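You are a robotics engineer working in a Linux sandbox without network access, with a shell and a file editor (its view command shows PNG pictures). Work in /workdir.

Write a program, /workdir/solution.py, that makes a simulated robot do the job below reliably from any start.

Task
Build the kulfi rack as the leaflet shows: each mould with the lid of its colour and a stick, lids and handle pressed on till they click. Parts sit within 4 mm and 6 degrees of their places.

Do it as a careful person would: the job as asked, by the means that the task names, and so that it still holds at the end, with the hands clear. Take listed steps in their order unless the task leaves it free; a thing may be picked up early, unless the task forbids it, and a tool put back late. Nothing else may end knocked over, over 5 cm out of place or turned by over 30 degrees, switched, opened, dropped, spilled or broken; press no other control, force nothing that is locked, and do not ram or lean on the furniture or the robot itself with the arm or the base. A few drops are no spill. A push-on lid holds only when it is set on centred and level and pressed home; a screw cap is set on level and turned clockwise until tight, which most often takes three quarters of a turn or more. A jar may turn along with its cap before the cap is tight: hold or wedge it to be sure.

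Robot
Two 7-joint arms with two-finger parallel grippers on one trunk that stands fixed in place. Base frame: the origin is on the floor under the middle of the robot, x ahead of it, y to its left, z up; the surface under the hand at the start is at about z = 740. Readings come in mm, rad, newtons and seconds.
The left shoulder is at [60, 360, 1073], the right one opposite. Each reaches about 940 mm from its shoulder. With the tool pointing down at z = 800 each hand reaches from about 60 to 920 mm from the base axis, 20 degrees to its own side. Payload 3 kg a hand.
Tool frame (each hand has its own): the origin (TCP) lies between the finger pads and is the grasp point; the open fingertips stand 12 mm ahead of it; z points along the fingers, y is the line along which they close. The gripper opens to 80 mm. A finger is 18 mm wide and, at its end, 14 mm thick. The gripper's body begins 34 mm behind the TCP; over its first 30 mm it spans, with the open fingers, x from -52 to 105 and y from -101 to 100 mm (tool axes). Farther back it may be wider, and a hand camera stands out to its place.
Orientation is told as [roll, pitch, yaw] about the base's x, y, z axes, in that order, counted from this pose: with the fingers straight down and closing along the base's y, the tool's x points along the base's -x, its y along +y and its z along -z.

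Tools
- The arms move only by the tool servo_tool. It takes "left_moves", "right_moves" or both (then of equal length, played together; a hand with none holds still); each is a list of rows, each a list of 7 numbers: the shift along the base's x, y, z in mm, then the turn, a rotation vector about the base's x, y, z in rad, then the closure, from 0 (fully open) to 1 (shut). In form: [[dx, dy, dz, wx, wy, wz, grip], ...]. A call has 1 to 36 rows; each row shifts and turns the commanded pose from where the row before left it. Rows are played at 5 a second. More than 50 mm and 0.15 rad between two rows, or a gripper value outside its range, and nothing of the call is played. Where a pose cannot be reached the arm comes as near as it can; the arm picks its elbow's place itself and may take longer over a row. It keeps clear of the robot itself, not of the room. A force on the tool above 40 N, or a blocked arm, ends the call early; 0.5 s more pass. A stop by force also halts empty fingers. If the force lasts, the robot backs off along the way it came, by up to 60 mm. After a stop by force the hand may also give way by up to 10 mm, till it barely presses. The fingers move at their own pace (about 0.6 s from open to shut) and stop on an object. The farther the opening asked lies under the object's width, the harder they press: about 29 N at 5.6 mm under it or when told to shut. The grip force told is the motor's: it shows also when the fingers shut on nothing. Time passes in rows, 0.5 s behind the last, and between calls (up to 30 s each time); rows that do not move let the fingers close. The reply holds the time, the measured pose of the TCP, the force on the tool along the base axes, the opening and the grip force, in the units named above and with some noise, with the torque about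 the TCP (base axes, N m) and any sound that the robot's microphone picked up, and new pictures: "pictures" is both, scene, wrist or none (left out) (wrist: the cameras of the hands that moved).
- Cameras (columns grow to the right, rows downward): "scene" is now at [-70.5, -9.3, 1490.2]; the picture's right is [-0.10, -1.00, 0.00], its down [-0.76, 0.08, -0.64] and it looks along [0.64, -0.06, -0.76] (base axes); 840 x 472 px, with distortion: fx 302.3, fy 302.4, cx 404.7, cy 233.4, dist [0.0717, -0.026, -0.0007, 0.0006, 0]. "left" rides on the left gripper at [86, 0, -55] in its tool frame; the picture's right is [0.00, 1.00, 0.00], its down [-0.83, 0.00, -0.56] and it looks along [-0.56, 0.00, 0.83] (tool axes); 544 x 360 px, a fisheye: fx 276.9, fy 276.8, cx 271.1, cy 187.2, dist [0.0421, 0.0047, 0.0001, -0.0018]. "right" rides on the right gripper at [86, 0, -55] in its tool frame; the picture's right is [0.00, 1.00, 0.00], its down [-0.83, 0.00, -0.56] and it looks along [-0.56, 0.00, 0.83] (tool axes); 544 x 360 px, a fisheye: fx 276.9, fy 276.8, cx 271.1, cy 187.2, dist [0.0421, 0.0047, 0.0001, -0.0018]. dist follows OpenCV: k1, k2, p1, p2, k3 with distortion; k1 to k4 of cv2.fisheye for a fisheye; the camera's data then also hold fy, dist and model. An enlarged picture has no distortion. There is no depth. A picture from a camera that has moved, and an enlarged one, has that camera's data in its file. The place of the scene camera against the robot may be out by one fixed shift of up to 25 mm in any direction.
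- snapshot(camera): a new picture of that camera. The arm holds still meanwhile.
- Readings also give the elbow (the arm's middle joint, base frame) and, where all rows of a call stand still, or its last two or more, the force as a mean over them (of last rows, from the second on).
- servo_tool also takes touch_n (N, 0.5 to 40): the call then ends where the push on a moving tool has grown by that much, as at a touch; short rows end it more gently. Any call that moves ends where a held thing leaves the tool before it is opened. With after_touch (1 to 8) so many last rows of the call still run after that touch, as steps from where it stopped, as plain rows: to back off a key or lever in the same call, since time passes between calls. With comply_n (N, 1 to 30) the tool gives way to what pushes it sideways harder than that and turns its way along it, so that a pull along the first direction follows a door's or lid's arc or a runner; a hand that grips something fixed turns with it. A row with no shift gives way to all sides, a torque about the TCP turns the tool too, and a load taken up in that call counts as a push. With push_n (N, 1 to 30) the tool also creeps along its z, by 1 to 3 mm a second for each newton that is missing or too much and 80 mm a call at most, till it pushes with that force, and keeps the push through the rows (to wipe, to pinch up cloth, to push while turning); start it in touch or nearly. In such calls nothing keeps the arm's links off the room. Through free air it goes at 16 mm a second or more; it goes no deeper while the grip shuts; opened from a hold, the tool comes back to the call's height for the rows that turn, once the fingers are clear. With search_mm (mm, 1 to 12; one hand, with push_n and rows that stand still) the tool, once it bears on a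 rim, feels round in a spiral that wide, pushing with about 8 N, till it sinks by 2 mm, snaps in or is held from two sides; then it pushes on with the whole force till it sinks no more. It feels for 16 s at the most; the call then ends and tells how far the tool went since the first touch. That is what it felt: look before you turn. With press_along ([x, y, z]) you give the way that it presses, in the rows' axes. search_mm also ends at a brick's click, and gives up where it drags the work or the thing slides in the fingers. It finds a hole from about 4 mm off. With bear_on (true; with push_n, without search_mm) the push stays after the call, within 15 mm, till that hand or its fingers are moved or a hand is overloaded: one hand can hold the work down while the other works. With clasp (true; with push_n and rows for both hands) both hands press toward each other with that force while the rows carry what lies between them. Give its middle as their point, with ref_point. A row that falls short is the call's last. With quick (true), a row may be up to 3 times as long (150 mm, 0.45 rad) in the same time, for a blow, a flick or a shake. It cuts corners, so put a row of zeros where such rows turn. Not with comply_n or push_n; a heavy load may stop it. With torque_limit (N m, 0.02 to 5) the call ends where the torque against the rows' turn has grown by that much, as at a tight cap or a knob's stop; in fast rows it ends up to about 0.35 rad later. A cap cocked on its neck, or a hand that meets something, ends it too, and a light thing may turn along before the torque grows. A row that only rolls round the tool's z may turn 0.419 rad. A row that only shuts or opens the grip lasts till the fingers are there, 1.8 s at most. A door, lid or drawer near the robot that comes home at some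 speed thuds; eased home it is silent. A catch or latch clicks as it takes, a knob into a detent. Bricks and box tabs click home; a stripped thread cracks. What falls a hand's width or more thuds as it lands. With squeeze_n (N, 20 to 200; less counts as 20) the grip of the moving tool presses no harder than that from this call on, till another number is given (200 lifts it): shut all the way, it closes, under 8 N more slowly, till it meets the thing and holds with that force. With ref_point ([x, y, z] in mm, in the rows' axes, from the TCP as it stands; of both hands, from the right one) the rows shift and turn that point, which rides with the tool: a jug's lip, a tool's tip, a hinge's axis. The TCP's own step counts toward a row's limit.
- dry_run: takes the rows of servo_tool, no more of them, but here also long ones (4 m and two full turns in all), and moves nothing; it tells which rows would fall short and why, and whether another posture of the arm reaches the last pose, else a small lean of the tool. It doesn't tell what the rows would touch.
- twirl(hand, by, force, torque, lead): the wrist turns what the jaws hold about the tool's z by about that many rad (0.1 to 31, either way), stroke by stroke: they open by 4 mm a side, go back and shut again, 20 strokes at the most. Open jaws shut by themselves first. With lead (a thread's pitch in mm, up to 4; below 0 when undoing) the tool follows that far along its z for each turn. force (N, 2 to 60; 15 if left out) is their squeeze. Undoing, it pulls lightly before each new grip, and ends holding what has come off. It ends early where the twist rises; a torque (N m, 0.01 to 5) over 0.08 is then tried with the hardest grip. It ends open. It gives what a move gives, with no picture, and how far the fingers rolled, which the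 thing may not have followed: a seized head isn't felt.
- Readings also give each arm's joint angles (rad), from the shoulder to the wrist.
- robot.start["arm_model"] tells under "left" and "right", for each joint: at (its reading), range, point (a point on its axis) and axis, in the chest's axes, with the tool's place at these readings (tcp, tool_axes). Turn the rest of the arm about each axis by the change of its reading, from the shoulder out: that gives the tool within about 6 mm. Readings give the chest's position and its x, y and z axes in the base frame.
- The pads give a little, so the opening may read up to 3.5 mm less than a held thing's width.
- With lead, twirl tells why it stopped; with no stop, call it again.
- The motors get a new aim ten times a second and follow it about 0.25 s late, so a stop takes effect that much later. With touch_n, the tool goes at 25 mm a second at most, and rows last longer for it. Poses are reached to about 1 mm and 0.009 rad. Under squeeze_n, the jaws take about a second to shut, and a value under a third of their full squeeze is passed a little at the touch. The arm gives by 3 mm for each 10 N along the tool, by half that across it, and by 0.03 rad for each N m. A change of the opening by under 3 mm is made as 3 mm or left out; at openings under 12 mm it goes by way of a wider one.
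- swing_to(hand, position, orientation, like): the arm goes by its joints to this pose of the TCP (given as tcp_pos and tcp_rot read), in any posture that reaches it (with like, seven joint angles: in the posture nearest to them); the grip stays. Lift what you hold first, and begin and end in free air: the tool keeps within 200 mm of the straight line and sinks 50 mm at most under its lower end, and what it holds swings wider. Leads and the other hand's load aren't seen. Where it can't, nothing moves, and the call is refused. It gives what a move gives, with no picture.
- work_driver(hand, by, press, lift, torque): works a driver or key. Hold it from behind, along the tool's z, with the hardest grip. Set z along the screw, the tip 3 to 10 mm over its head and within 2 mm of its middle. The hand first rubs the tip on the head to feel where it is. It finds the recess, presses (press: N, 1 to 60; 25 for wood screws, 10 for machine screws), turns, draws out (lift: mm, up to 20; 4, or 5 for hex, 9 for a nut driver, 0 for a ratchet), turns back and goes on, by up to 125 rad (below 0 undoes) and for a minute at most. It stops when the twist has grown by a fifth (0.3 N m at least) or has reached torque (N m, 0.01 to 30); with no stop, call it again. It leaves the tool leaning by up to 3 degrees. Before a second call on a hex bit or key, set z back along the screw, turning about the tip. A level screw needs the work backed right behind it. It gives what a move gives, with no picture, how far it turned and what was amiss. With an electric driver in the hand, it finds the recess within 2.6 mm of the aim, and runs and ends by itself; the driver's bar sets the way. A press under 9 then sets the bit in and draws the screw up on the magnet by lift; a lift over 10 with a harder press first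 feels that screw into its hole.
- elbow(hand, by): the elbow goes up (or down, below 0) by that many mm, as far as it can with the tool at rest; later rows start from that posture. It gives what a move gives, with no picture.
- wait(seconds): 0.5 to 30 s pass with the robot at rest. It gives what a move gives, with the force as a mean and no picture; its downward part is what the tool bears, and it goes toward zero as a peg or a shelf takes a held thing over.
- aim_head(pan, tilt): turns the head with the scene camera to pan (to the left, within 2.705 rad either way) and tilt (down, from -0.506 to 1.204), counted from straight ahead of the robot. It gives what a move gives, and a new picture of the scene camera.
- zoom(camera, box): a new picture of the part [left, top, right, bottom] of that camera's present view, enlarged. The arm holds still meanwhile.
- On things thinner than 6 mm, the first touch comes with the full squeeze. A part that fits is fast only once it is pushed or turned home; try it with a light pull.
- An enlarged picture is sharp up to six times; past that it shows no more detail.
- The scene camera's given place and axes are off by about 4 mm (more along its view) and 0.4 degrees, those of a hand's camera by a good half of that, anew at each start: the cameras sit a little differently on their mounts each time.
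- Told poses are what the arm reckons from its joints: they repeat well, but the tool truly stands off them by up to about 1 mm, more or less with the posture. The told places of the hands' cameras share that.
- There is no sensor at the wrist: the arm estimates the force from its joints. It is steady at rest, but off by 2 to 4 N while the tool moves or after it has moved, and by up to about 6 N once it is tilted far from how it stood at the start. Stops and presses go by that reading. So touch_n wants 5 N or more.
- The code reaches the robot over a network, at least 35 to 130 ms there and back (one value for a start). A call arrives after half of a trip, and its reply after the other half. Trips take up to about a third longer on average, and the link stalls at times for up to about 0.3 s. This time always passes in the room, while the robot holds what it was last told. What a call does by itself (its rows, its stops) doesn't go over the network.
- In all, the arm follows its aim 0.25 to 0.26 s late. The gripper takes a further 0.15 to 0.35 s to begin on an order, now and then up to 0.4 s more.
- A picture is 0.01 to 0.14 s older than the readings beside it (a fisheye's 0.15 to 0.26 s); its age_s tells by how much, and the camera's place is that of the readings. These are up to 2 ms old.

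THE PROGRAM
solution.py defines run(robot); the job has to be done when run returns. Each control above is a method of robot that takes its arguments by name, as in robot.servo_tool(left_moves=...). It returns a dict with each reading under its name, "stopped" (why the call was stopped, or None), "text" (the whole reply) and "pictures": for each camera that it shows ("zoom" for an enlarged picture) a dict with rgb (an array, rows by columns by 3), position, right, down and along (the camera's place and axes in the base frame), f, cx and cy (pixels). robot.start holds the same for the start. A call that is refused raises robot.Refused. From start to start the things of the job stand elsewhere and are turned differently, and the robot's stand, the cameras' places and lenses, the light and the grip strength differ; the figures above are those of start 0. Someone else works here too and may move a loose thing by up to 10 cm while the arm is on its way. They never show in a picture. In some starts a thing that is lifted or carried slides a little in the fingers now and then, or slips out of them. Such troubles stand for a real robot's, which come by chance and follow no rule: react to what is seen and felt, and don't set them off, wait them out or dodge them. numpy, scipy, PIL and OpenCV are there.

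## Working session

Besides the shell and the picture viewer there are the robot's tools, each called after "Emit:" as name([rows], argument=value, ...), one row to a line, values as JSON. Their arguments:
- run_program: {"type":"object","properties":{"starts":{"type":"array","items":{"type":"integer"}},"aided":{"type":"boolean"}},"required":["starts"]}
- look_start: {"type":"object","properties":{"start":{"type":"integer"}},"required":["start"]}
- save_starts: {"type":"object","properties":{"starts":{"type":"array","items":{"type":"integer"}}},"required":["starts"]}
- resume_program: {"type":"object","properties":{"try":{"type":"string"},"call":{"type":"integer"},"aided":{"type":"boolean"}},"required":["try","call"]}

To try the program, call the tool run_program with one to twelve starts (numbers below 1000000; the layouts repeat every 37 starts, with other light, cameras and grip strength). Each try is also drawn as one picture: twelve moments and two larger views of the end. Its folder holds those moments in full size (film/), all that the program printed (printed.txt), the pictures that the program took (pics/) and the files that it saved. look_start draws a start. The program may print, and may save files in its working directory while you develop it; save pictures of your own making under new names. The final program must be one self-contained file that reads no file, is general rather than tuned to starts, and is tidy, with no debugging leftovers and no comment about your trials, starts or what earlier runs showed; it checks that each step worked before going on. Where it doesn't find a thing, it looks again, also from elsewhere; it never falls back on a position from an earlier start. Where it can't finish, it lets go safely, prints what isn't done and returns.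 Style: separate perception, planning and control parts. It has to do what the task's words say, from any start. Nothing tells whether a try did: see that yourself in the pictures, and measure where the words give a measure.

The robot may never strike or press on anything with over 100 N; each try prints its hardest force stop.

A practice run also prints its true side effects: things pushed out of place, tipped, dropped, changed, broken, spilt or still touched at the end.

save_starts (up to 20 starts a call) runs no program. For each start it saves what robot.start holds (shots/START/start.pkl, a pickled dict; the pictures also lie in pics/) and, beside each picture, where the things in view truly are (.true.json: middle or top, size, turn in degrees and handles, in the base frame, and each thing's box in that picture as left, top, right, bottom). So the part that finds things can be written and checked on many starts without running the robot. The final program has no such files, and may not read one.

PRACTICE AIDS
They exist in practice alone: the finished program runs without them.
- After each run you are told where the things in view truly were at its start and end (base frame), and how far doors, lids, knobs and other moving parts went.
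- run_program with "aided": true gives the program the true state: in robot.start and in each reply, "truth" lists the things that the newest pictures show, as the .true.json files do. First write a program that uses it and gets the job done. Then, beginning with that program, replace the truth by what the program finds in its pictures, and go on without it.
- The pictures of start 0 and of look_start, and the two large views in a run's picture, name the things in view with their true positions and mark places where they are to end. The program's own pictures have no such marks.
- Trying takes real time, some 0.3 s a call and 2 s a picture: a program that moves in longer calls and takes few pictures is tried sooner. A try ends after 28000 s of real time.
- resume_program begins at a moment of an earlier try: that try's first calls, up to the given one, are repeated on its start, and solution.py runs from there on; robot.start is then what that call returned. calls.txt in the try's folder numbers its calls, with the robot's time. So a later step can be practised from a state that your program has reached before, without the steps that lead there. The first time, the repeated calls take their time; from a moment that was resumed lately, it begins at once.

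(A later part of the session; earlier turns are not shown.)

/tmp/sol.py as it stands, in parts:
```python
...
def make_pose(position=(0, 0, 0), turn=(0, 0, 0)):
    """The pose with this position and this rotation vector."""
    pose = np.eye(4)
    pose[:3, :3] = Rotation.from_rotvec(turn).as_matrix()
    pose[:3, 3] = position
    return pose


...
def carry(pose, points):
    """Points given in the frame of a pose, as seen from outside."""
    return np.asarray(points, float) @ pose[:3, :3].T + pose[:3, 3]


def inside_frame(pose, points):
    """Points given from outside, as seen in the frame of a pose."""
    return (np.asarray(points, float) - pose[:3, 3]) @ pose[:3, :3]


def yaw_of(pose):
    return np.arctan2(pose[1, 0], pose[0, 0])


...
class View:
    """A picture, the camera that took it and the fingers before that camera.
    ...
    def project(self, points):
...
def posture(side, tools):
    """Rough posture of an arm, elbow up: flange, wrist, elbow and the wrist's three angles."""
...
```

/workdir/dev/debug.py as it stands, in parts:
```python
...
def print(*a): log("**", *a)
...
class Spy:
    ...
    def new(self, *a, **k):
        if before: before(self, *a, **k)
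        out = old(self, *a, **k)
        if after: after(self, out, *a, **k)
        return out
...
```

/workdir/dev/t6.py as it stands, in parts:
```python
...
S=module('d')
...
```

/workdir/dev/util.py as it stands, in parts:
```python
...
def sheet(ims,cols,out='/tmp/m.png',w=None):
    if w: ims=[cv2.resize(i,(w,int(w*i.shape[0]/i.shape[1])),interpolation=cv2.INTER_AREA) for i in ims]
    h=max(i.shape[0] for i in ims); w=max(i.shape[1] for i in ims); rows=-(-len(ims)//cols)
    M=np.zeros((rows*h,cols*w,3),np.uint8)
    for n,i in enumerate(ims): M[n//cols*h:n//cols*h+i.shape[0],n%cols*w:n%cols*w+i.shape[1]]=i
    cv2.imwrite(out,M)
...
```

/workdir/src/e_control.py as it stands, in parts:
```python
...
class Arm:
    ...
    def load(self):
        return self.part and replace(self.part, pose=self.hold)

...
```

```bash
cd /workdir; cat src/g_job.py; cat dev/debug.py; cat dev/x_drop.py
```

```text
# ======================================================================================
# The job
# ======================================================================================

EASY = 60       # the highest cost of a transfer that is taken without looking for a better way


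@dataclass(eq=False)
class Seat:
    """A place in the rack, with the things that fit it and the one that was put there.

    It lies on its supports (the base or other seats), that far along the first and at that height.
    """
    name: str
    kind: Kind
    choices: list
    supports: list
    height: float
    along: float = 0.0
    part: Thing = None
    patience: int = 10

    @property
    def bearers(self):
        return [it.part if isinstance(it, Seat) else it for it in self.supports]

    @property
    def ready(self):
        """Whether the bearers are known to be in place."""
        return all(it and not it.lost and (it.carrier or it.shape is BASE) for it in self.bearers)

    def spots(self):
        """Where each bearer meets the part."""
        spots = [it.middle + self.along * facing_away(it.pose)[:3, 0] for it in self.bearers]
        return [np.r_[spot[:2], TABLE + self.height + self.kind.depth] for spot in spots]

    def pose(self):
        spots = self.spots()
        dx, dy, _ = spots[1] - spots[0] if len(spots) > 1 else self.bearers[0].pose[:3, 0]
        return upright(*np.mean(spots, 0)[:2], TABLE + self.height, np.arctan2(dy, dx))


def leaflet_steps(world):
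    """The seats of each step of the leaflet."""
    posts = [Seat(f"{side} post", POSTS, world.all_of(POST), world.all_of(BASE), 10, x)
             for side, x in zip(SIDES, PIN_PLACES)]
    deck = Seat("deck", DECKS, world.all_of(DECK), posts, 58)
    moulds, lids, sticks = [], [], []
    for colour, x in MOULD_PLACES.items():
        moulds.append(Seat(f"{colour} mould", MOULDS, world.all_of(MOULD, colour), [deck], 10, x))
        lids.append(Seat(f"{colour} lid", LIDS, world.all_of(LID, colour), moulds[-1:], 87.5))
        sticks.append(Seat(f"{colour} stick", STICKS, world.all_of(STICK), lids[-1:], 15))
    handle = Seat("handle", HANDLES, world.all_of(HANDLE), [deck], 63)
    return [posts, [deck], moulds, lids, sticks, [handle]]


class Builder:
    """Takes the parts to their seats, step by step, and tries again what did not work."""

    def __init__(self, robot):
        self.world = World()
        self.crew = Crew(robot, self.world)
        self.observer = Observer(robot, self.crew)
        self.steps, self.failures = [], Counter()

    def build(self):
        self.observer.survey()
        self.steps = leaflet_steps(self.world)
        while seats := self.due_seats():
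            seats = [seat for seat in seats if seat.patience > 0 and seat.ready]
            if not seats:
                raise Setback("the next step can't be done")
            self.attempt(seats)

    def due_seats(self):
        """The empty seats of the first step that is not done, once all things are looked for."""
        with contextlib.suppress(Setback):
            self.observer.find_missing()
        for seat in itertools.chain(*self.steps):
            if seat.part and not seat.part.carrier:
                seat.part = None
        empty = [[seat for seat in step if not seat.part] for step in self.steps]
        return next(filter(None, empty), [])

    def attempt(self, seats):
        """Tries to bring one part to one of these seats, or nearer to that."""
        seat, plan = seats[0], None
        try:
            seat, plan = self.choose(seats)
            if seat.kind is HANDLES and not plan.aside:
                self.measure_ahead(seat)
            self.pick(seat.kind, plan)
            if plan.aside:
                self.put_down(seat.kind, plan.goal)
            else:
                self.put_in(seat)
        except Setback as why:
            print(f"{seat.name}: {why}")
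            if plan and not isinstance(why, Slip):
                self.failures[plan.thing, plan.side, plan.grip] += 1
            self.free_hand()
        seat.patience -= 1

    # ------------------------------------------------------------ choosing

    def transfers(self, seat, rests):
        """The transfers that serve a seat, the best first; with rests, also by way of one."""
        seated = [other.part for other in itertools.chain(*self.steps)]
        kind, goal, plans = seat.kind, seat.pose(), []
        for thing in seat.choices:
            if thing not in seated and not thing.lost:
                obstacles = self.crew.obstacles(thing)
                goals = [(0, goal), *(plan_rests(self.world, kind, thing, goal, obstacles)
                                      if rests else ())]
                plans += [plan_transfers(kind, thing, pose, obstacles, self.failures, onward)
                          for onward, pose in goals]
        return heapq.merge(*plans, key=by_cost)

    def choose(self, seats):
        """The first seat with an easy transfer; failing that, the first with any."""
        for rests, seat in itertools.product((False, True), seats):
            for plan in itertools.islice(self.transfers(seat, rests), 12):
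                if plan.cost > EASY and not rests:
                    break
                if self.can_do(seat.kind, plan):
                    return seat, plan
                self.failures[plan.thing, plan.side, plan.grip] += 0.5
        self.crew.untwist()
        raise Setback("no part can be brought there")

    def can_do(self, kind, plan):
        """Whether the arm reaches every pose of a transfer."""
        self.crew.take(plan.side)
        entry, lookout = way_in(plan.thing, plan.pick)
        onward = self.crew.route(entry, raised(plan.place.tool, kind.hover),
                                 replace(plan.thing, pose=plan.hold), plan.thing)
        return self.crew.can_travel(lookout, entry, plan.pick.tool, entry, *onward, plan.place.tool)

    def placing(self, kind, goal, spin=None):
        """A reach that brings the held part to a goal, with this spin or the best."""
        arm = self.crew.arm
        spun = kind if spin is None else replace(kind, spins=spin[None])
        reaches = plan_placings(arm.side, spun, arm.grip, arm.hold, arm.aim, goal,
                                self.crew.obstacles())
        for reach in itertools.islice(reaches, 8):
            if spin is not None or self.crew.can_travel(raised(reach.tool, kind.hover), reach.tool):
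                return reach
        raise Setback(f"the {arm.part.name} can't be set there as it is held")

    # ------------------------------------------------------------ handling

    def measure_ahead(self, seat):
        """Measures a bearer that will hardly show past the held part."""
        if self.observer.look_out(seat.spots()[0], side=self.crew.arm.side):
            self.observer.sight(seat.bearers[0], 6)

    def pick(self, kind, plan):
        arm, thing, grip = self.crew.arm, plan.thing, plan.grip
        arm.opening = max(grip.opening, 50)
        self.crew.travel(way_in(thing, plan.pick)[1])
        self.observer.sight(thing, 8 if thing.carrier else 13)
        reach = next(plan_picks(arm.side, replace(kind, spins=plan.pick.spin[None]), grip,
                                thing.pose, self.crew.obstacles(thing)), None)
        if reach is None:
            raise Setback(f"the fingers have no room at the {thing.name}")
        try:
            self.reach_in(thing, grip, reach)
            arm.grasp(thing, grip, reach.spin)
        except Setback:
            thing.miss()
            raise
        way = reach.way if reach.way[2] > 0.9 else UP
        arm.way_out = way, shifted(reach.tool, (48 if way is UP else SWEEP) * way)
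        arm.withdraw()

    def reach_in(self, thing, grip, reach):
        """Brings the open fingers round a thing; round a thin one, they feel for the table."""
        arm, entry = self.crew.arm, way_in(thing, reach)[0]
        arm.opening = grip.opening
        arm.go_to(entry)
        arm.way_out = reach.way, entry
        if arm.close_in(reach.tool, touch=10, step=5, way=reach.way):
            arm.move(shifted(arm.pose, 0.7 * reach.way), step=5)
        elif table_gaps(reach.tool, grip.opening)[0] < 1:
            arm.close_in(raised(reach.tool, -4), touch=6, step=1)
            arm.move(raised(arm.pose, 0.7), step=5)
        else:
            arm.go_to(reach.tool, within=0.8)
        if (arm.ahead_of(reach.tool, reach.way) > 3
                and grip.bite(np.linalg.inv(thing.pose @ reach.spin) @ arm.pose) < 1):
            raise Setback(f"the fingers met something on the way to the {thing.name}")

    def put_in(self, seat):
        """Sets the held part in its seat, lets go and checks that it stays there."""
        arm, thing = self.crew.arm, self.crew.arm.part
        for tries_left in (2, 1, 0):
            try:
                self.observer.find_missing()
                reach = self.hover_over(seat)
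                self.insert(seat.kind, reach.tool)
                break
            except Setback as why:
                if not tries_left or isinstance(why, Slip):
                    raise
                print(f"{seat.name}: {why}")
                arm.withdraw()
        self.release(reach, seat.pose())
        if thing.lost or not thing.is_at(seat.pose()):
            raise Setback(f"the {thing.name} did not stay in its seat")
        seat.part, thing.carrier = thing, self.world.all_of(BASE)[0]

    def hover_over(self, seat):
        """Holds the part over its seat and measures both; gives the reach that joins them."""
        if not seat.ready:
            raise Setback("what is to bear it is out of place")
        reach = self.placing(seat.kind, seat.pose())
        self.crew.travel(raised(reach.tool, seat.kind.hover))
        if seat.kind is HANDLES:
            self.observer.look_at_hold()
            self.observer.check_rack()
        else:
            self.observer.line_up(seat.bearers, seat.spots())
        return self.placing(seat.kind, seat.pose(), reach.spin)

    def insert(self, kind, goal):
        """Lowers the held part into its seat, feeling for it if need be, and presses it home."""
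        arm = self.crew.arm
        arm.go_to(raised(goal, kind.depth + 6), within=0.5)
        arm.way_out, arm.snapped = (UP, raised(goal, kind.hover)), False
        if kind.depth < 25 or not arm.close_in(raised(goal, 8), touch=9, step=5):
            arm.close_in(raised(goal, -4), touch=9, step=2)
        if arm.ahead_of(goal) > kind.slack and not (kind.snaps and arm.snapped):
            arm.feel_for_hole(12)
        if arm.ahead_of(goal) > kind.slack + 0.5 and not (kind.snaps and arm.snapped):
            raise Setback(f"the {arm.part.name} does not go in")
        for force in (20, 27, 33) if kind.snaps else ():
            if not arm.snapped:
                arm.close_in(raised(goal, -4 - 0.35 * force), touch=force, step=1.5)
                arm.move(raised(arm.pose, 0.5), step=5)
        if kind.snaps and not arm.snapped:
            raise Setback(f"the {arm.part.name} does not click")
        arm.move(raised(arm.pose, 0.5), step=5)

    def release(self, reach, pose):
        """Lets the held part go at this pose, draws back and looks where it is."""
        arm, thing = self.crew.arm, self.crew.arm.part
        arm.let_go(pose)
        entry, lookout = way_in(thing, replace(reach, tool=arm.aim))
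        arm.way_out = reach.way, entry
        arm.withdraw()
        arm.move(lookout, step=20)
        if not self.observer.sees_in_place(thing):
            thing.miss()
            self.observer.find_missing()

    def put_down(self, kind, pose):
        """Sets the held part down outside the rack."""
        arm = self.crew.arm
        reach = self.placing(kind, pose)
        self.crew.travel(raised(reach.tool, kind.hover))
        self.observer.look_at_hold()
        reach = self.placing(kind, pose, reach.spin)
        arm.go_to(raised(reach.tool, 40))
        arm.way_out = UP, arm.aim
        if not arm.close_in(raised(reach.tool, 6), touch=9, step=5):
            arm.close_in(raised(reach.tool, -4), touch=7, step=2)
        if arm.ahead_of(reach.tool) > 14:
            raise Setback(f"something is in the way of the {arm.part.name}")
        arm.move(raised(arm.pose, 0.5), step=5)
        self.release(reach, pose)

    def free_hand(self):
        """Draws the working hand back, and puts what it holds where it was or on a free place."""
        arm = self.crew.arm
        with contextlib.suppress(Setback):
            arm.withdraw()
        if arm.part:
            thing, kind = arm.part, KINDS[arm.part.shape]
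            free = rest_poses(self.world, kind, thing, thing.pose, self.crew.obstacles())
            for pose in [thing.pose, *itertools.islice(free, 6)]:
                with contextlib.suppress(Setback):
                    if arm.part:
                        self.put_down(kind, pose)
        if arm.part:
            self.put_back()

    def put_back(self):
        """Lowers the held part where it was taken, by touch alone."""
        arm, thing = self.crew.arm, self.crew.arm.part
        with contextlib.suppress(Setback):
            taken_at = thing.pose @ np.linalg.inv(arm.first_hold)
            self.crew.travel(raised(taken_at, KINDS[thing.shape].hover))
        if arm.part:
            with contextlib.suppress(Slip):
                arm.close_in(upright(0, 0, TABLE), touch=8, step=5)
                arm.let_go(arm.carried.pose)
                thing.miss()
        self.crew.rise()

    def finish(self):
        """Takes the hands away and tells what is left to do."""
        with contextlib.suppress(Setback):
            self.free_hand()
            self.crew.park()
        undone = [seat.name for seat in itertools.chain(*self.steps) if not seat.part]
        if undone or not self.steps:
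            print("Not done:", ", ".join(undone) or "the whole rack")
        else:
            print("The rack is built.")


def run(robot):
    builder = Builder(robot)
    try:
        builder.build()
    except Setback as why:
        print("Giving up:", why)
    finally:
        builder.finish()


# ---- practice logging (never part of the final program)
import builtins, json, os, pickle, time, traceback
np.set_printoptions(precision=1, suppress=True, linewidth=200)
LOG = open("log.txt", "w"); STATE = {"t": 0, "n": 0, "truth": [], "pic": 0}
def log(*a): builtins.print("%5.0f" % STATE["t"], *a, file=LOG, flush=True)
def print(*a): log("**", *a)
JOINTS = []
class Spy:
    def __init__(s, r): s.r = r; s.start = r.start; s.Refused = r.Refused
    def __getattr__(s, name):
        def call(**k):
            out = getattr(s.r, name)(**k); STATE["n"] += 1; STATE["t"] = out.get("time_s") or STATE["t"]
            if out.get("pictures"):
                T = out.get("truth") or []; STATE["truth"] = T["things"] if isinstance(T, dict) else T
                for p in out["pictures"].values(): p["_truth"] = STATE["truth"]; p["_call"] = STATE["n"]
            extra = [l for l in out["text"].split("\n") if not l.startswith(("left_", "right_", "time_s", "chest", "head pan", "pictures", "truth", "left joints", "right joints"))]
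            extra = [l.replace("the force on the tool changed by as much as was asked", "TOUCH").split("; the commanded pose")[0] for l in extra if not l.startswith("stops so far")]
            if name == "servo_tool":
                h = "left" if "left_moves" in k else "right"; JOINTS.append((STATE["n"], h, out[h + "_tcp_pos"], out[h + "_tcp_rot"], out[h + "_joint angles"], out[h + "_elbow"], out[h + "_wrist_torque"], out[h + "_finger_force"]))
                log("   #%d" % STATE["n"], h[0], len(k[h + "_moves"]), {a: b for a, b in k.items() if "moves" not in a} or "", np.array(out[h + "_tcp_pos"]), np.degrees(out[h + "_tcp_rot"]), "F", np.array(out[h + "_wrist_force"]), "gap", out[h + "_finger_gap"], *extra)
            elif name not in ("zoom", "snapshot") and "every row is in reach" not in out["text"]: log("   #%d" % STATE["n"], name, *extra)
            return out
        return call
FITS = []
_measure = measure
def measure(views, thing, freedom, others=(), tries=3):
    fit = _measure(views, thing, freedom, others, tries)
    new = replace(thing, pose=fit.pose); key = thing.name.split()[-1]
    T = [t for t in views[0].picture.get("_truth", []) if t["name"].endswith(key) and thing.colour in t["name"]]
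    mid = carry(fit.pose, (0, 0, {"post": 34, "deck": 2.5, "mould": 42.5, "lid": 9.5, "stick": 62.5, "base": 13}.get(key, 0)))
    t = min(T, key=lambda t: np.linalg.norm(t["centre"] - mid)) if T else None
    who = traceback.extract_stack()[-2].name
    log(" fit%d" % len(FITS), who, thing.name, "q%.2f" % fit.quality, "d", new.middle - thing.middle, "lean %.1f" % (lean_of(fit.pose) / DEG), "dyaw %.1f" % (wrap(yaw_of(fit.pose) - yaw_of(thing.pose)) / DEG), *(("ERR", mid - t["centre"], "tilt", t["tilt"]) if t else ()))
    FITS.append(dict(name=thing.name, colour=thing.colour, calls=[v.picture["_call"] for v in views], cams=[v.pose for v in views], positions=[np.array(v.picture["position"]) for v in views], fs=[v.picture["f"] for v in views], cxs=[(v.picture["cx"], v.picture["cy"]) for v in views], before=thing.pose, pose=fit.pose, q=fit.quality, freedom=(freedom.frame, freedom.ranges, freedom.sigmas), truth=t,
                     others=[(o.name, o.pose) for o in others], fingers=[[(f.pose, f.gap) for f in v.fingers] for v in views],
                     riders=[(o.name, np.linalg.inv(o.carrier.pose) @ o.pose) for o in STATE["world"].things if o.carrier and o.carrier.name == thing.name and o.lost_at is None]))
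    return fit
def wrap_method(cls, name, before=None, after=None):
    old = getattr(cls, name)
    def new(self, *a, **k):
        if before: before(self, *a, **k)
        out = old(self, *a, **k)
        if after: after(self, out, *a, **k)
        return out
    setattr(cls, name, new)
def tag(p): return "%s%+d%s:%.0f%s" % (p.side[0], round(np.degrees(np.arctan2(p.grip.pose[2, 0], -p.grip.pose[2, 2]))), "/" if p.pick.way[2] < 1 else "", p.cost, " ASIDE %s" % p.goal[:3, 3] if p.aside else "")
wrap_method(Builder, "build", before=lambda s: STATE.update(world=s.world, builder=s))
wrap_method(Builder, "choose", after=lambda s, out, seats: log("STEP", out[0].name, tag(out[1]), out[1].thing.middle))
wrap_method(Observer, "locate", before=lambda s, t, e: log("** locate", t.name, t.lost_at), after=lambda s, out, t, e: log("** located", t.name, out, t.middle, "lean %.0f" % (lean_of(t.pose) / DEG)))
wrap_method(Observer, "calibrate", after=lambda s, out, side, deck: log("CAL", side, s.crew.arms[side].correction[:3, 3], Rotation.from_matrix(s.crew.arms[side].correction[:3, :3]).as_rotvec() / DEG, "head", s.head.shift))
wrap_method(Crew, "untwist", before=lambda s: log("** untwist", s.arm.side, np.degrees(s.arm.joints)))
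_run = run
def run(robot):
    t0 = time.time()
    try: _run(Spy(robot))
    except Exception: log("** CRASH", traceback.format_exc()); builtins.print(traceback.format_exc()[-700:])
    pickle.dump(FITS, open("fits.pkl", "wb")); pickle.dump(JOINTS, open("joints.pkl", "wb")); log("real %.0f s" % (time.time() - t0)); LOG.close()
    builtins.print(*[l[:110] for l in open("log.txt").read().splitlines() if "**" in l][-6:], sep="\n")


# ---- practice only: drops on purpose, to test the recovery
RNG = np.random.default_rng(int(time.time() * 1000) % 2 ** 31)
CHANCE = {"post": .4, "deck": .3, "mould": .45, "lid": .45, "stick": .45, "handle": .6}
DROP = {"left": None, "count": Counter()}
def _armed(self, out, thing, grip, spin):
    DROP["left"] = None
    if RNG.uniform() < CHANCE[thing.name.split()[-1]] and DROP["count"][thing] < 1:
        DROP["left"] = RNG.uniform()
wrap_method(Arm, "grasp", after=_armed)
_play = Arm.play
def play(self, poses, **options):
    if self.part and DROP["left"] is not None and not options and len(poses) > 3:
        first = self.way_out is not None
        if first and DROP["left"] > .25: return _play(self, poses, **options)
        k = int(len(poses) * (.5 + 2 * DROP["left"] if first else (DROP["left"] - .25) / .75))
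        DROP["left"] = None; DROP["count"][self.part] += 1; thing = self.part
        poses = poses[:k + 3]
        if len(poses) > 30: _play(self, poses[:-30]); poses = poses[-30:]
        rows = self.rows(poses)
        for r in rows[self.side + "_moves"][-4:]: r[6] = 1 - (self.grip.width + 5) / 80
        self.read(self.robot.servo_tool(**rows)); self.aim = self.pose
        self.robot.wait(seconds=1)
        self.read(self.robot.servo_tool(**self.rows([self.aim] * 3)))
        log("** DROPPED", thing.name, self.carried.middle, "gap", self.gap)
        self.check_grip("")
        return _play(self, [poses[-1]])
    return _play(self, poses, **options)
Arm.play = play
def _where(self, out, t, e):
    key = t.name.split()[-1]; B = np.linalg.inv(self.world.all_of(BASE)[0].pose)
    T = [u for u in STATE["truth"] if u["name"].endswith(key) and t.colour in u["name"]]
    u = min(T, key=lambda u: np.linalg.norm(u["centre"] - t.middle)) if T else None
    L = B @ t.pose
    log("** LANDED", t.name, out, carry(B, t.middle), "lean %.0f" % (lean_of(t.pose) / DEG), "dir %.0f" % (np.degrees(np.arctan2(L[1, 2], L[0, 2])) % 180), *(("TRUE", carry(B, u["centre"]), u["tilt"]) if u else ()))
    WORLDS.append([(o.name, o.pose) for o in self.world.things] + [self.world.things.index(t)])
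    pickle.dump(WORLDS, open("worlds.pkl", "wb"))
WORLDS = []
wrap_method(Observer, "locate", after=_where)
def build(self):
    STATE.update(world=self.world, builder=self)
    self.observer.survey()
    self.steps = leaflet_steps(self.world)
    while seats := self.due_seats():
        live = [seat for seat in seats if seat.patience > 0 and seat.ready]
        if not live:
            log("** SKIP", [s.name for s in seats])
            self.steps = [[s for s in step if s not in seats] for step in self.steps]
            continue
        self.attempt(live)
Builder.build = build
_choose = Builder.choose
def choose(self, seats):
    try: return _choose(self, seats)
    except Setback:
        for s in seats: s.patience = 0
        raise
Builder.choose = choose
_run2 = run
def run(robot):
    builtins_print, builtins.print = builtins.print, (lambda *a, **k: builtins_print(*a, **k) if "file" in k else None)
    _run2(robot)
    builtins.print = builtins_print
```

```bash
cd /workdir; grep -n "\*\*\|STEP" runs/025_start22/log.txt | cut -c1-220 | head -80; cat dev/t16.py; cat dev/t6.py | head -80
```

```text
117:  165 STEP left post r-21:10 [ 504.5 -294.4  782.2]
139:  205 STEP right post r-28:12 [ 448.7 -339.8  781.9]
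149:  226 ** DROPPED post [ 448.6 -339.8  830. ] gap 0.0
150:  226 ** right post: the post slipped out of the fingers
152:  228 ** locate post [ 448.6 -339.8  830. ]
156:  240 ** untwist right [ 134.9   21.4 -135.9  150.7   20.2   46.8 -136.9]
174:  265 ** located post True [ 448.4 -340.5  781.9] lean 0
175:  265 ** LANDED post True [285.8 -80.4  42.9] lean 0 dir 125 TRUE [285.6 -81.   43.1] 0
176:  265 STEP right post r-28:12 [ 448.4 -340.5  781.9]
179:  280 ** untwist right [-84.7 -31.7 109.2 162.5  20.3   5.1  67.5]
201:  314 ** untwist right [-113.4  -31.4  131.5  135.9  -16.6    9.8   82.2]
205:  325 STEP deck r-21/:17 [499.8  -6.5 764.5]
227:  376 STEP orange mould l+0:2 [699.7 135.7 782.8]
247:  410 STEP green mould l+14:4 [797.5 155.6 782.9]
270:  454 STEP pink mould r-21:4 [765.   49.9 782.7]
272:  462 ** untwist right [-109.3  -82.   106.2   68.4   82.1   58.2  -16.6]
296:  509 STEP purple mould l-21:9 [841.9  68.  782.6]
307:  532 ** DROPPED purple mould [744.2 -41.2 904. ] gap 0.0
308:  532 ** purple mould: the purple mould slipped out of the fingers
309:  532 ** locate purple mould [744.2 -41.2 904. ]
321:  546 ** located purple mould True [769.6  77.  758.3] lean 85
322:  546 ** LANDED purple mould True [-229.8   26.7   17.5] lean 85 dir 48 TRUE [-230.    27.1   17.2] 85
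323:  546 STEP purple mould l-35:21 [769.6  77.  758.3]
345:  597 STEP orange lid r+7:1 [ 385.7 -200.5  749.6]
367:  632 STEP green lid r+14:4 [ 371.9 -314.6  749.5]
390:  668 STEP pink lid r+0:2 [ 599.6 -498.5  749.6]
392:  674 ** pink lid: the right arm was stopped: stopped in row 21 (right hand): the force on the tool passed its limit at 40 N (the readings are from after the stop); the commanded pose is now the measured one
393:  674 STEP pink lid r-7:3 [ 599.6 -498.5  749.6]
395:  678 ** pink lid: the right arm was stopped: stopped in row 11 (right hand): the force on the tool passed its limit at 43 N (the readings are from after the stop); the commanded pose is now the measured one
396:  678 STEP pink lid r+7:5 [ 599.6 -498.5  749.6]
398:  682 ** pink lid: the right arm was stopped: stopped in row 13 (right hand): the force on the tool passed its limit at 58 N (the readings are from after the stop); the commanded pose is now the measured one
399:  682 STEP pink lid r-14:7 [ 599.6 -498.5  749.6]
401:  685 ** pink lid: the right arm was stopped: stopped in row 5 (right hand): the force on the tool passed its limit at 40 N (the readings are from after the stop); the commanded pose is now the measured one
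402:  685 STEP pink lid r-21:9 [ 599.6 -498.5  749.6]
404:  689 ** pink lid: the right arm was stopped: stopped in row 9 (right hand): the force on the tool passed its limit at 46 N (the readings are from after the stop); the commanded pose is now the measured one
405:  689 STEP pink lid r+0:10 [ 599.6 -498.5  749.6]
407:  692 ** pink lid: the right arm was stopped: stopped in row 5 (right hand): the force on the tool passed its limit at 40 N (the readings are from after the stop); the commanded pose is now the measured one
408:  692 STEP pink lid r-7:11 [ 599.6 -498.5  749.6]
410:  695 ** pink lid: the right arm was stopped: stopped in row 5 (right hand): the force on the tool passed its limit at 40 N (the readings are from after the stop); the commanded pose is now the measured one
411:  695 STEP pink lid r+14:13 [ 599.6 -498.5  749.6]
413:  700 ** pink lid: the right arm was stopped: stopped in row 11 (right hand): the force on the tool passed its limit at 51 N (the readings are from after the stop); the commanded pose is now the measured one
414:  700 STEP pink lid r+7:13 [ 599.6 -498.5  749.6]
416:  703 ** pink lid: the right arm was stopped: stopped in row 6 (right hand): the force on the tool passed its limit at 40 N (the readings are from after the stop); the commanded pose is now the measured one
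417:  703 STEP pink lid r-14:15 [ 599.6 -498.5  749.6]
419:  706 ** pink lid: the right arm was stopped: stopped in row 4 (right hand): the force on the tool passed its limit at 40 N (the readings are from after the stop); the commanded pose is now the measured one
420:  706 STEP purple lid r+28:7 [ 296.3 -230.   749.6]
422:  712 ** untwist right [-74.8 -15.1 109.7 159.1  21.7  46.9 -16.9]
446:  750 ** SKIP ['pink lid']
447:  750 STEP orange stick r+0:0 [ 488.1 -359.4  810.4]
458:  771 ** DROPPED stick [682.2 -47.2 942.4] gap 0.0
459:  771 ** orange stick: the stick slipped out of the fingers
460:  771 ** locate stick [682.2 -47.2 942.4]
480:  795 ** located stick True [733.5   1.3 742.4] lean 90
481:  795 ** LANDED stick True [-145.9   27.1    1.8] lean 90 dir 60 TRUE [-146.3   26.4    1.4] 90
486:  804 STEP orange stick r+0:0 [ 514.8 -337.4  810.4]
506:  836 STEP green stick r+0:0 [ 542.6 -314.5  810.5]
528:  870 STEP purple stick r+0:0 [ 459.2 -383.2  810.1]
539:  887 ** DROPPED stick [ 473.8 -364.2  880. ] gap 0.0
540:  887 ** purple stick: the stick slipped out of the fingers
541:  887 ** locate stick [ 473.8 -364.2  880. ]
554:  901 ** located stick True [ 459.9 -382.7  809.8] lean 0
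555:  901 ** LANDED stick True [319.  -53.   70.6] lean 0 dir 60 TRUE [318.3 -53.1  71.8] 0
556:  901 STEP purple stick r+0:0 [ 459.9 -382.7  809.8]
578:  936 ** SKIP ['pink stick']
579:  936 STEP handle r-14:3 [534.9 -36.2 804.5]
603:  979 ** The rack is built.
from t6 import *
ims=[]
for i in map(int,sys.argv[1:]):
    W,th=layout(i)
    v=S.View(load(f'/workdir/shots/{i}/pics/000_scene.png'))
    # top-down rectified
    xs,ys=np.meshgrid(np.arange(1100,0,-2.2),np.arange(800,-800,-2.2),indexing='ij')
    P=np.stack([xs,ys,xs*0+740],-1); uv=v.project(P).astype(np.float32)
    im=cv2.remap(v.rgb[:,:,::-1].astype(np.uint8).copy(),uv,None,cv2.INTER_LINEAR)
    im[abs(W.overhang(P))<1.5]=(0,0,255)
    cv2.putText(im,str(i),(3,14),0,0.5,(0,255,255),1)
    ims.append(im)
sheet(ims,2)
from util import *
import time, itertools, heapq
from collections import Counter
S=module('d')
def layout(i):
    T=[]
    for c in('scene','left','right'):
        U=json.load(open(f'/workdir/shots/{i}/pics/000_{c}.true.json')); U=U['things'] if isinstance(U,dict) else U
        T+=[u for u in U if not any(u['centre']==t['centre'] for t in T)]
    W=S.World(); th={}
    for t in T:
        n=t['name']; c=t['centre']; z=t['foot_top_z'][0]; y=np.radians(t['yaw']); k=n.split()[-1]
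        sh={'base':S.BASE,'post':S.POST,'deck':S.DECK,'mould':S.MOULD,'lid':S.LID,'stick':S.STICK}[k]
        P=S.upright(c[0],c[1],z,y)
        if k in('base','deck'): P=S.facing_away(P)
        name=n.split()[0]+' '+k if k in('mould','lid') else k+str(sum(q.startswith(k) for q in th)) if k in('post','stick') else k
        th[name]=W.add(name,sh,P,n.split()[0] if k in('mould','lid') else '')
    tray=S.raised(th['deck'].pose,-20); th['tray']=W.add('tray',S.TRAY,tray); th['handle']=W.add('handle',S.HANDLE,tray@S.make_pose(S.HANDLE_STAND))
    st=[t for t in W.things if t.shape is S.STICK]; po=[t for t in W.things if t.shape is S.POST]
    if len(po)==2 and st:
        a,b=po[0].pose[:3,3],po[1].pose[:3,3]; H=S.upright(*(a+b)[:2]/2,740,np.arctan2(*(b-a)[1::-1]))
        if S.inside_frame(H,st[0].pose[:3,3])[1]<0: H=H@S.upright(0,0,0,np.pi)
        th['holder']=W.add('holder',S.HOLDER,H)
    L=np.array(json.load(open('/workdir/dev/leaf37.json'))[str(i)])
    th['leaflet']=W.add('leaflet',S.LEAFLET,L); W.add('prop',S.LEAFLET_PROP,L); W.add('wall',S.WALL,L@S.make_pose((0,245 if i in (13,33) else 215,0)))
    W.mark_out(); return W,th
def steps(th):
    b=th['base'].pose; at=lambda x,z:b@S.make_pose((x,0,z))
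    return [('post0',S.POSTS,at(-122,10)),('post1',S.POSTS,at(122,10)),('deck',S.DECKS,at(0,58))]+[(c+' mould',S.MOULDS,at(x,10)) for c,x in S.MOULD_PLACES.items()]+[(c+' lid',S.LIDS,at(x,87.5)) for c,x in S.MOULD_PLACES.items()]+[('stick%d'%k,S.STICKS,at(x,15)) for k,x in enumerate(S.MOULD_PLACES.values())]+[('handle',S.HANDLES,at(0,63))]
def tag(p): return '%s%+d%s:%.0f'%(p.side[0],round(np.degrees(np.arctan2(p.grip.pose[2,0],-p.grip.pose[2,2]))),'/' if p.pick.way[2]<1 else '',p.cost)
def plan(W,kind,t,goal):
    obs=S.Obstacles(W.others(t)); p=next(S.plan_transfers(kind,t,goal,obs,Counter()),None)
    if p and p.cost<70: return tag(p)
    rests=S.plan_rests(W,kind,t,goal,obs)
    r=next(heapq.merge(*[S.plan_transfers(kind,t,pose,obs,Counter(),c) for c,pose in rests],key=S.by_cost),None)
    return '[%s %d R%s]'%(p and tag(p),len(rests),r and tag(r))
if __name__=='__main__':
  for i in map(int,sys.argv[1:]):
    try: W,th=layout(i)
    except KeyError as e: print(i,'missing',e); continue
    t0=time.time(); out=[]
    for n,kind,goal in steps(th):
        if n not in th: out.append('?'); continue
        out.append(plan(W,kind,th[n],goal)); th[n].pose=goal
    print(i,' '.join(out),'%.0fs'%(time.time()-t0),flush=True)
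```

```bash
cd /workdir; ls shots/22 shots/22/pics; python3 - <<'E'
from PIL import Image
ims=[Image.open(f'shots/{i}/pics/000_scene.png') for i in (22,35,1,5,13,2)]
W=Image.new('RGB',(1500,422*3))
for k,im in enumerate(ims): W.paste(im.resize((750,422)),(750*(k%2),422*(k//2)))
W.save('/tmp/m.png')
E
```

```text
shots/22:
pics
start.pkl

shots/22/pics:
000_left.json
000_left.png
000_left.true.json
000_right.json
000_right.png
000_right.true.json
000_scene.json
000_scene.png
000_scene.true.json
```

View /tmp/m.png

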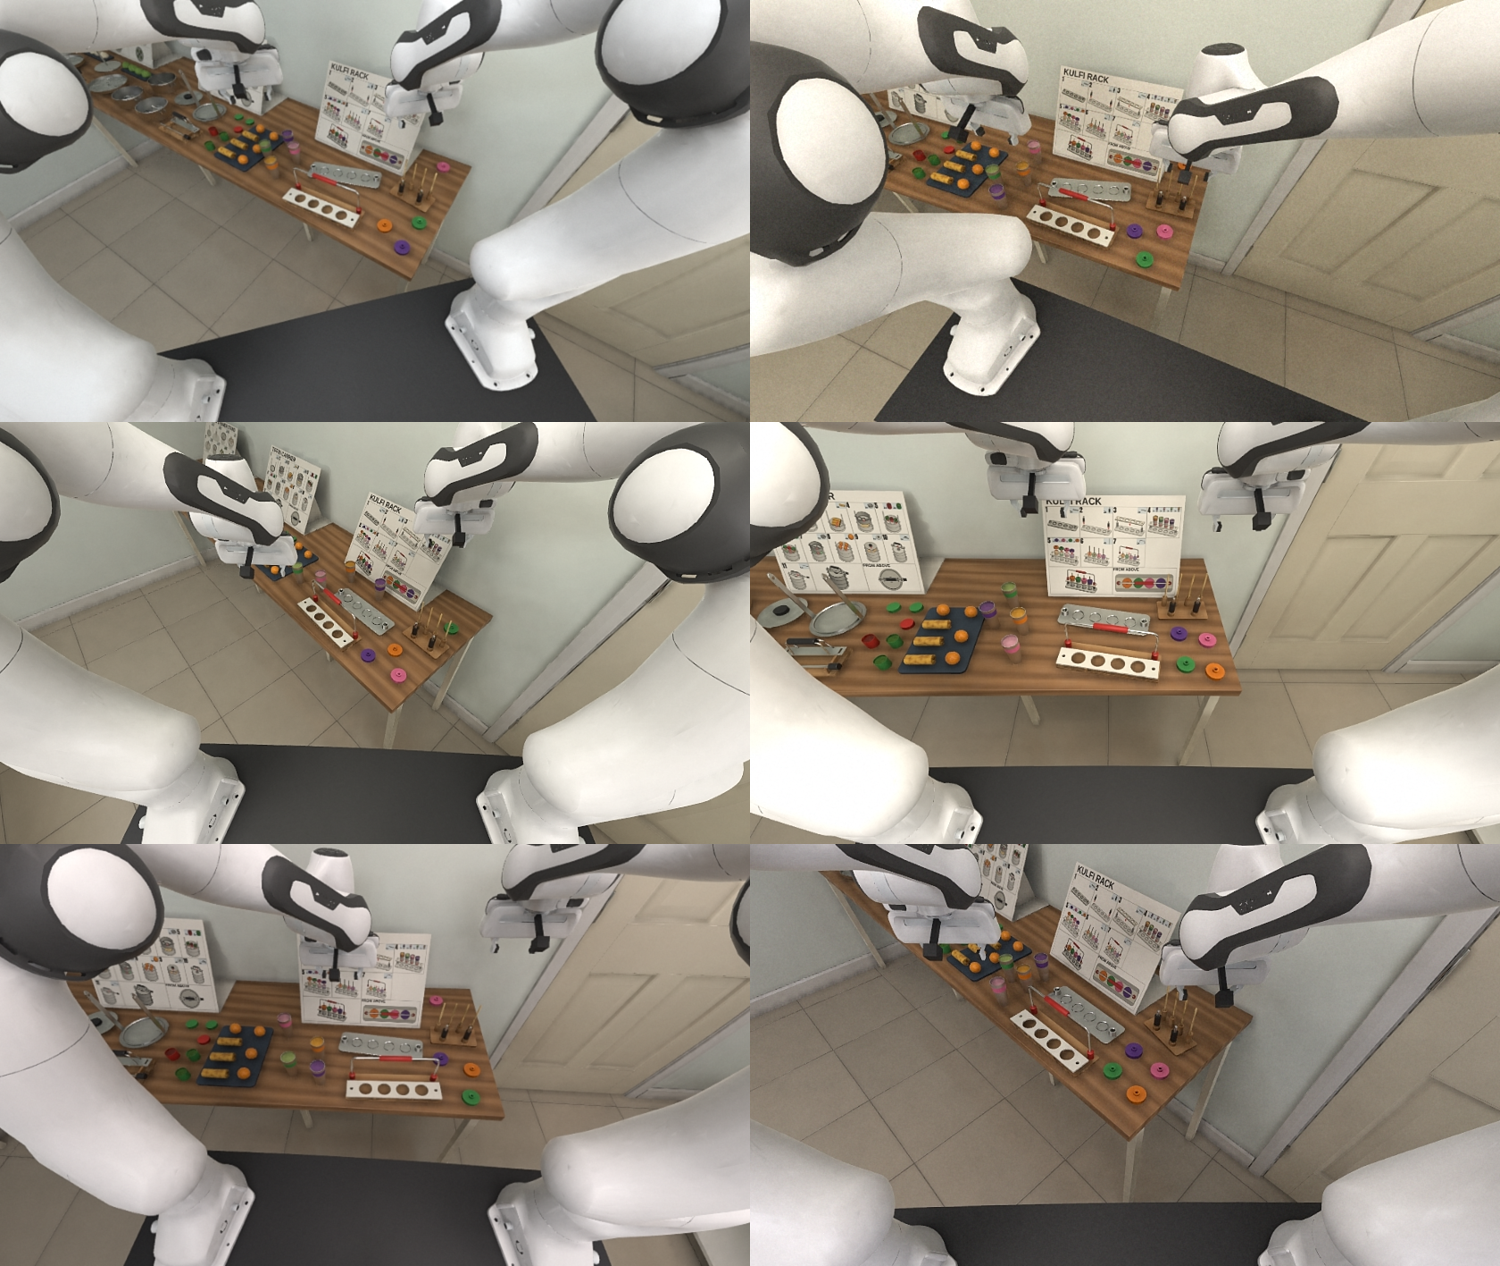

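```bash
cd /workdir; sed -n 386,421p runs/025_start22/log.txt | cut -c1-200; grep -n "leaflet" runs/025_start22/log.txt | head; cat dev/util.py; ls runs/025_start22 runs/025_start22/film
```

```text
  665    #310 r 3  [658.5 -93.7 843.8] [ 0.  13.5 33.5] F [ 2.6  0.7 -0.6] gap 64.1
  666    #311 r 4  [658.2 -93.9 867.7] [ 0.  13.6 33.5] F [0.  2.6 1. ] gap 64.1
  668    #312 r 4  [658.9 -93.6 899.3] [ 0.  13.5 33.5] F [ 1.3  1.9 -0.4] gap 64.1
  668  fit155 sees_in_place green lid q0.92 d [-2.2 -1.3  0.2] lean 0.0 dyaw -0.0 ERR [ 0.1 -1.1  0.2] tilt 0
  668 STEP pink lid r+0:2 [ 599.6 -498.5  749.6]
  674    #315 r 24  [ 598.8 -498.3  907.8] [-1.4 -0.6 -6.6] F [-0.1  1.4  0.3] gap 64.1 stopped in row 21 (right hand): the force on the tool passed its limit at 40 N (the readings are from after the 
  674 ** pink lid: the right arm was stopped: stopped in row 21 (right hand): the force on the tool passed its limit at 40 N (the readings are from after the stop); the commanded pose is now the measu
  674 STEP pink lid r-7:3 [ 599.6 -498.5  749.6]
  678    #317 r 17  [ 594.6 -496.3  997.3] [-2.9 -9.9  5. ] F [-0.7  1.3 -0.5] gap 64.1 stopped in row 11 (right hand): the force on the tool passed its limit at 43 N (the readings are from after the 
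  678 ** pink lid: the right arm was stopped: stopped in row 11 (right hand): the force on the tool passed its limit at 43 N (the readings are from after the stop); the commanded pose is now the measu
  678 STEP pink lid r+7:5 [ 599.6 -498.5  749.6]
  682    #319 r 36  [ 587.5 -496.1 1197.3] [-1.6 -9.4  8.9] F [-5.7  1.6 -0.4] gap 64.1 stopped in row 13 (right hand): the force on the tool passed its limit at 58 N (the readings are from after the 
  682 ** pink lid: the right arm was stopped: stopped in row 13 (right hand): the force on the tool passed its limit at 58 N (the readings are from after the stop); the commanded pose is now the measu
  682 STEP pink lid r-14:7 [ 599.6 -498.5  749.6]
  685    #321 r 18  [ 588.6 -495.5 1173.7] [-2.5 -9.2  9.4] F [0.2 0.9 0.3] gap 64.1 stopped in row 5 (right hand): the force on the tool passed its limit at 40 N (the readings are from after the stop
  685 ** pink lid: the right arm was stopped: stopped in row 5 (right hand): the force on the tool passed its limit at 40 N (the readings are from after the stop); the commanded pose is now the measur
  685 STEP pink lid r-21:9 [ 599.6 -498.5  749.6]
  689    #323 r 21  [ 594.6 -495.5 1181.5] [ -5.2 -23.5  14.7] F [-0.4  0.9  0.5] gap 64.1 stopped in row 9 (right hand): the force on the tool passed its limit at 46 N (the readings are from after th
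  689 ** pink lid: the right arm was stopped: stopped in row 9 (right hand): the force on the tool passed its limit at 46 N (the readings are from after the stop); the commanded pose is now the measur
  689 STEP pink lid r+0:10 [ 599.6 -498.5  749.6]
  692    #325 r 17  [ 595.4 -494.3 1151.2] [ -4.6 -20.9  13.2] F [ 0.3 -0.3  1.1] gap 64.1 stopped in row 5 (right hand): the force on the tool passed its limit at 40 N (the readings are from after th
  692 ** pink lid: the right arm was stopped: stopped in row 5 (right hand): the force on the tool passed its limit at 40 N (the readings are from after the stop); the commanded pose is now the measur
  692 STEP pink lid r-7:11 [ 599.6 -498.5  749.6]
  695    #327 r 16  [ 595.6 -493.9 1129.4] [ -4.1 -19.6  12.3] F [0.  1.5 1.2] gap 64.1 stopped in row 5 (right hand): the force on the tool passed its limit at 40 N (the readings are from after the s
  695 ** pink lid: the right arm was stopped: stopped in row 5 (right hand): the force on the tool passed its limit at 40 N (the readings are from after the stop); the commanded pose is now the measur
  695 STEP pink lid r+14:13 [ 599.6 -498.5  749.6]
  700    #329 r 36  [ 588.8 -495.6 1184.6] [ -4.6 -20.2  17.6] F [-6.6  2.6  0.6] gap 64.1 stopped in row 11 (right hand): the force on the tool passed its limit at 51 N (the readings are from after t
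  700 ** pink lid: the right arm was stopped: stopped in row 11 (right hand): the force on the tool passed its limit at 51 N (the readings are from after the stop); the commanded pose is now the measu
  700 STEP pink lid r+7:13 [ 599.6 -498.5  749.6]
  703    #331 r 33  [ 582.9 -496.7 1198.9] [ -4.8 -18.9  21.6] F [-3.7  4.5 -0.9] gap 64.1 stopped in row 6 (right hand): the force on the tool passed its limit at 40 N (the readings are from after th
  703 ** pink lid: the right arm was stopped: stopped in row 6 (right hand): the force on the tool passed its limit at 40 N (the readings are from after the stop); the commanded pose is now the measur
  703 STEP pink lid r-14:15 [ 599.6 -498.5  749.6]
  706    #333 r 18  [ 583.6 -496.3 1187.4] [ -5.2 -18.6  21.4] F [ 0.9 -0.4 -1.8] gap 64.1 stopped in row 4 (right hand): the force on the tool passed its limit at 40 N (the readings are from after th
  706 ** pink lid: the right arm was stopped: stopped in row 4 (right hand): the force on the tool passed its limit at 40 N (the readings are from after the stop); the commanded pose is now the measur
  706 STEP purple lid r+28:7 [ 296.3 -230.   749.6]
  712    #335 r 24  [ 296.8 -229.8  811.7] [ 0.4 28.1 29.7] F [1.5 1.  0.9] gap 64.1
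10:   14  fit4 find leaflet q0.79 d [-5.1 -7.3  0.1] lean 0.9 dyaw 3.5
11:   14  fit5 find leaflet q0.66 d [-12.4  12.9   0.2] lean 0.1 dyaw -2.9
import sys, json, glob, types, numpy as np, cv2
sys.path.insert(0,'/workdir')
def source(upto='z'):
    return ''.join(open(f).read() for f in sorted(glob.glob('/workdir/src/*.py')) if f.split('/')[-1][0]<=upto)
def module(upto='z'):
    m=types.ModuleType('sol'); sys.modules['sol']=m; open('/tmp/sol.py','w').write(source(upto))
    exec(compile(source(upto),'/tmp/sol.py','exec'),m.__dict__); return m
def load(p):
    p=p[:-4] if p.endswith('.png') else p
    d=json.load(open(p+'.json')); d={k:(np.array(v) if isinstance(v,list) else v) for k,v in d.items()}
    d['rgb']=cv2.imread(p+'.png')[:,:,::-1].copy(); return d
def draw(S,view,items,k=1,text='',crop=False):
    """items: (thing, others)"""
    im=cv2.resize(view.rgb[:,:,::-1].astype(np.uint8),None,fx=k,fy=k,interpolation=cv2.INTER_CUBIC); allp=[]
    for t,o in items:
        P,n=S.visible_edges(view,t,o)
        uv=(view.project(S.carry(t.pose,P))+0.5)*k-0.5; allp.append(uv)
        for u in uv: cv2.circle(im,(int(round(u[0]*16)),int(round(u[1]*16))),14,(255,255,0),-1,cv2.LINE_AA,4)
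    if crop and len(np.vstack(allp)):
        a=np.vstack(allp); c=(a.min(0)+a.max(0))/2; h=(a.max(0)-a.min(0)).max()/2+15
        im=cv2.getRectSubPix(im,(int(2*h),int(2*h)),tuple(map(float,c)))
    if crop: im=cv2.resize(im,(crop,crop),interpolation=cv2.INTER_AREA)
    cv2.putText(im,text,(3,14),0,0.5,(0,0,0),3); cv2.putText(im,text,(3,14),0,0.5,(0,255,255),1)
    return im
def sheet(ims,cols,out='/tmp/m.png',w=None):
    if w: ims=[cv2.resize(i,(w,int(w*i.shape[0]/i.shape[1])),interpolation=cv2.INTER_AREA) for i in ims]
    h=max(i.shape[0] for i in ims); w=max(i.shape[1] for i in ims); rows=-(-len(ims)//cols)
    M=np.zeros((rows*h,cols*w,3),np.uint8)
    for n,i in enumerate(ims): M[n//cols*h:n//cols*h+i.shape[0],n%cols*w:n%cols*w+i.shape[1]]=i
    cv2.imwrite(out,M)
np.set_printoptions(precision=2,suppress=True,linewidth=170)
runs/025_start22:
calls.txt
film
film.png
fits.pkl
joints.pkl
log.txt
pics
printed.txt
solution.py
worlds.pkl

runs/025_start22/film:
00_0s.png
01_47s.png
02_93s.png
03_123s.png
04_159s.png
05_240s.png
06_309s.png
07_430s.png
08_538s.png
09_674s.png
10_923s.png
11_979s.png
```

```bash
cd /workdir/dev; cat > t25.py <<'E'
from t6 import *
import pickle
from scipy.spatial.transform import Rotation as R
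F=pickle.load(open('../runs/025_start22/fits.pkl','rb')); J=pickle.load(open('../runs/025_start22/joints.pkl','rb'))
Wd=pickle.load(open('../runs/025_start22/worlds.pkl','rb'))[0][:-1]
P=dict(Wd); L=P['leaflet']; print('wall',S.inside_frame(L,P['wall'][:3,3]), 'yaw',np.degrees(S.yaw_of(L)))
for n,h,pos,rot,jo,el,*_ in J:
    if 315<=n<=333:
        T=S.make_pose(pos,R.from_euler('xyz',rot).as_rotvec())@S.FINGERS_DOWN
        c=np.array([[b[i][0],b[j][1],b[k][2]] for b in S.HAND_BODY for i in(0,1) for j in (0,1) for k in (0,1)])
        w=S.inside_frame(L,S.carry(T,c)); k=w[:,1].argmax()
        fl,wr,e,_=S.posture('right',T)
        print(n,S.inside_frame(L,T[:3,3]),'deepest',w[k],c[k],'wrist',S.inside_frame(L,wr),'elbow',S.inside_frame(L,el),np.degrees(jo))
E
python3 t25.py; cp ../runs/025_start22/film/09_674s.png /tmp/m.png
```

```text
wall [  0. 213.   0.] yaw -133.78085106947867
315 [324.18 112.47 172.44] deepest [391.14 190.63 211.43] [ -22. -102.  -35.] wrist [362.77  30.69 378.4 ] elbow [ 573.31 -201.56  616.62] [-57.01  19.82  43.09 125.48 -22.69  41.2    8.31]
317 [324.39 107.61 261.93] deepest [378.65 192.38 306.46] [ -22. -102.  -35.] wrist [383.75  -0.33 450.14] elbow [ 553.94 -290.31  652.92] [-63.48   2.29  49.22 131.38  -1.89  36.78 -17.82]
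319 [326.37 101.35 461.95] deepest [374.6 190.9 504. ] [ -22. -102.  -35.] wrist [388.96  -0.75 652.34] elbow [ 534.03 -366.38  660.36] [-62.4  -12.61  42.97 112.3   12.38  68.18 -31.91]
321 [325.5  101.85 438.34] deepest [372.73 191.2  481.92] [ -22. -102.  -35.] wrist [386.05  -2.15 628.37] elbow [ 533.85 -364.89  660.17] [-61.82 -12.32  43.32 115.62  11.57  64.4  -31.8 ]
323 [321.24 106.14 446.1 ] deepest [369.74 191.15 496.44] [ -22. -102.  -35.] wrist [414.8  -26.56 601.76] elbow [ 532.38 -398.17  659.08] [-57.3  -18.22  37.82 124.62  25.73  49.62 -45.72]
325 [320.24 106.04 415.78] deepest [369.04 191.56 464.95] [ -22. -102.  -35.] wrist [407.78 -22.4  578.37] elbow [ 532.83 -386.93  659.04] [-57.81 -15.99  39.59 126.22  22.69  47.61 -42.63]
327 [320.12 106.01 393.98] deepest [369.35 191.79 442.28] [ -22. -102.  -35.] wrist [404.59 -19.89 560.13] elbow [ 534.15 -377.07  660.41] [-57.58 -14.09  40.22 127.48  20.91  45.72 -40.62]
329 [325.28 102.01 449.24] deepest [366.88 191.34 498.25] [ -22. -102.  -35.] wrist [414.4  -21.83 614.51] elbow [ 538.28 -392.64  660.19] [-54.89 -17.02  35.01 122.5   22.29  54.2  -46.7 ]
331 [329.96  98.44 463.59] deepest [364.27 190.73 512.75] [ -22. -102.  -35.] wrist [418.29 -21.1  632.41] elbow [ 541.01 -394.19  660.12] [-53.92 -17.19  33.17 120.32  21.49  58.33 -50.19]
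333 [329.35  98.72 452.08] deepest [363.78 190.64 501.86] [ -22. -102.  -35.] wrist [416.15 -21.76 621.02] elbow [ 541.8  -393.28  660.34] [-53.29 -17.07  33.12 121.93  21.08  56.32 -49.79]
```

View /tmp/m.png

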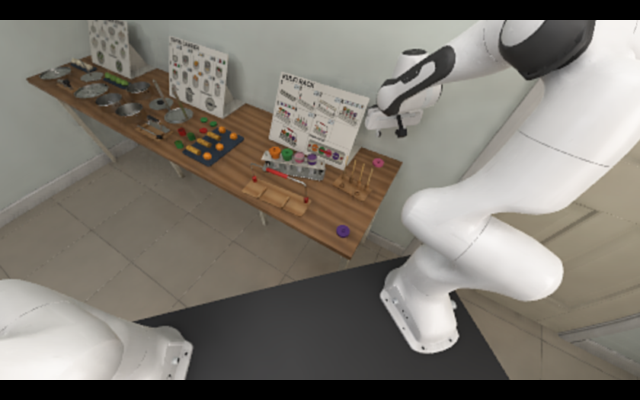

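```bash
cd /workdir/dev; cat > t26.py <<'E'
from t6 import *
ims=[]
LF=json.load(open('/workdir/dev/leaf37.json'))
for i in map(int,sys.argv[1:]):
    L=np.array(LF[str(i)])
    v=S.View(load(f'/workdir/shots/{i}/pics/000_scene.png'))
    ys,xs=np.meshgrid(np.arange(350,-450,-2.4),np.arange(-600,600,2.4),indexing='ij')
    P=S.carry(L,np.stack([xs,ys,xs*0],-1)); uv=v.project(P).astype(np.float32)
    im=cv2.remap(v.rgb[:,:,::-1].astype(np.uint8).copy(),uv,None,cv2.INTER_LINEAR)
    im[(abs(ys-190)<1.3)&(xs//12%2==0)]=(0,0,255); im[(abs(ys)<1.3)&(abs(xs)<210)]=(255,0,0)
    cv2.putText(im,str(i),(3,14),0,0.5,(0,255,255),1)
    ims.append(im)
sheet(ims,3)
E
python3 t26.py 22 0 1 2 5 13 33 35 10 11 12 14
```

```text
(no output)
```

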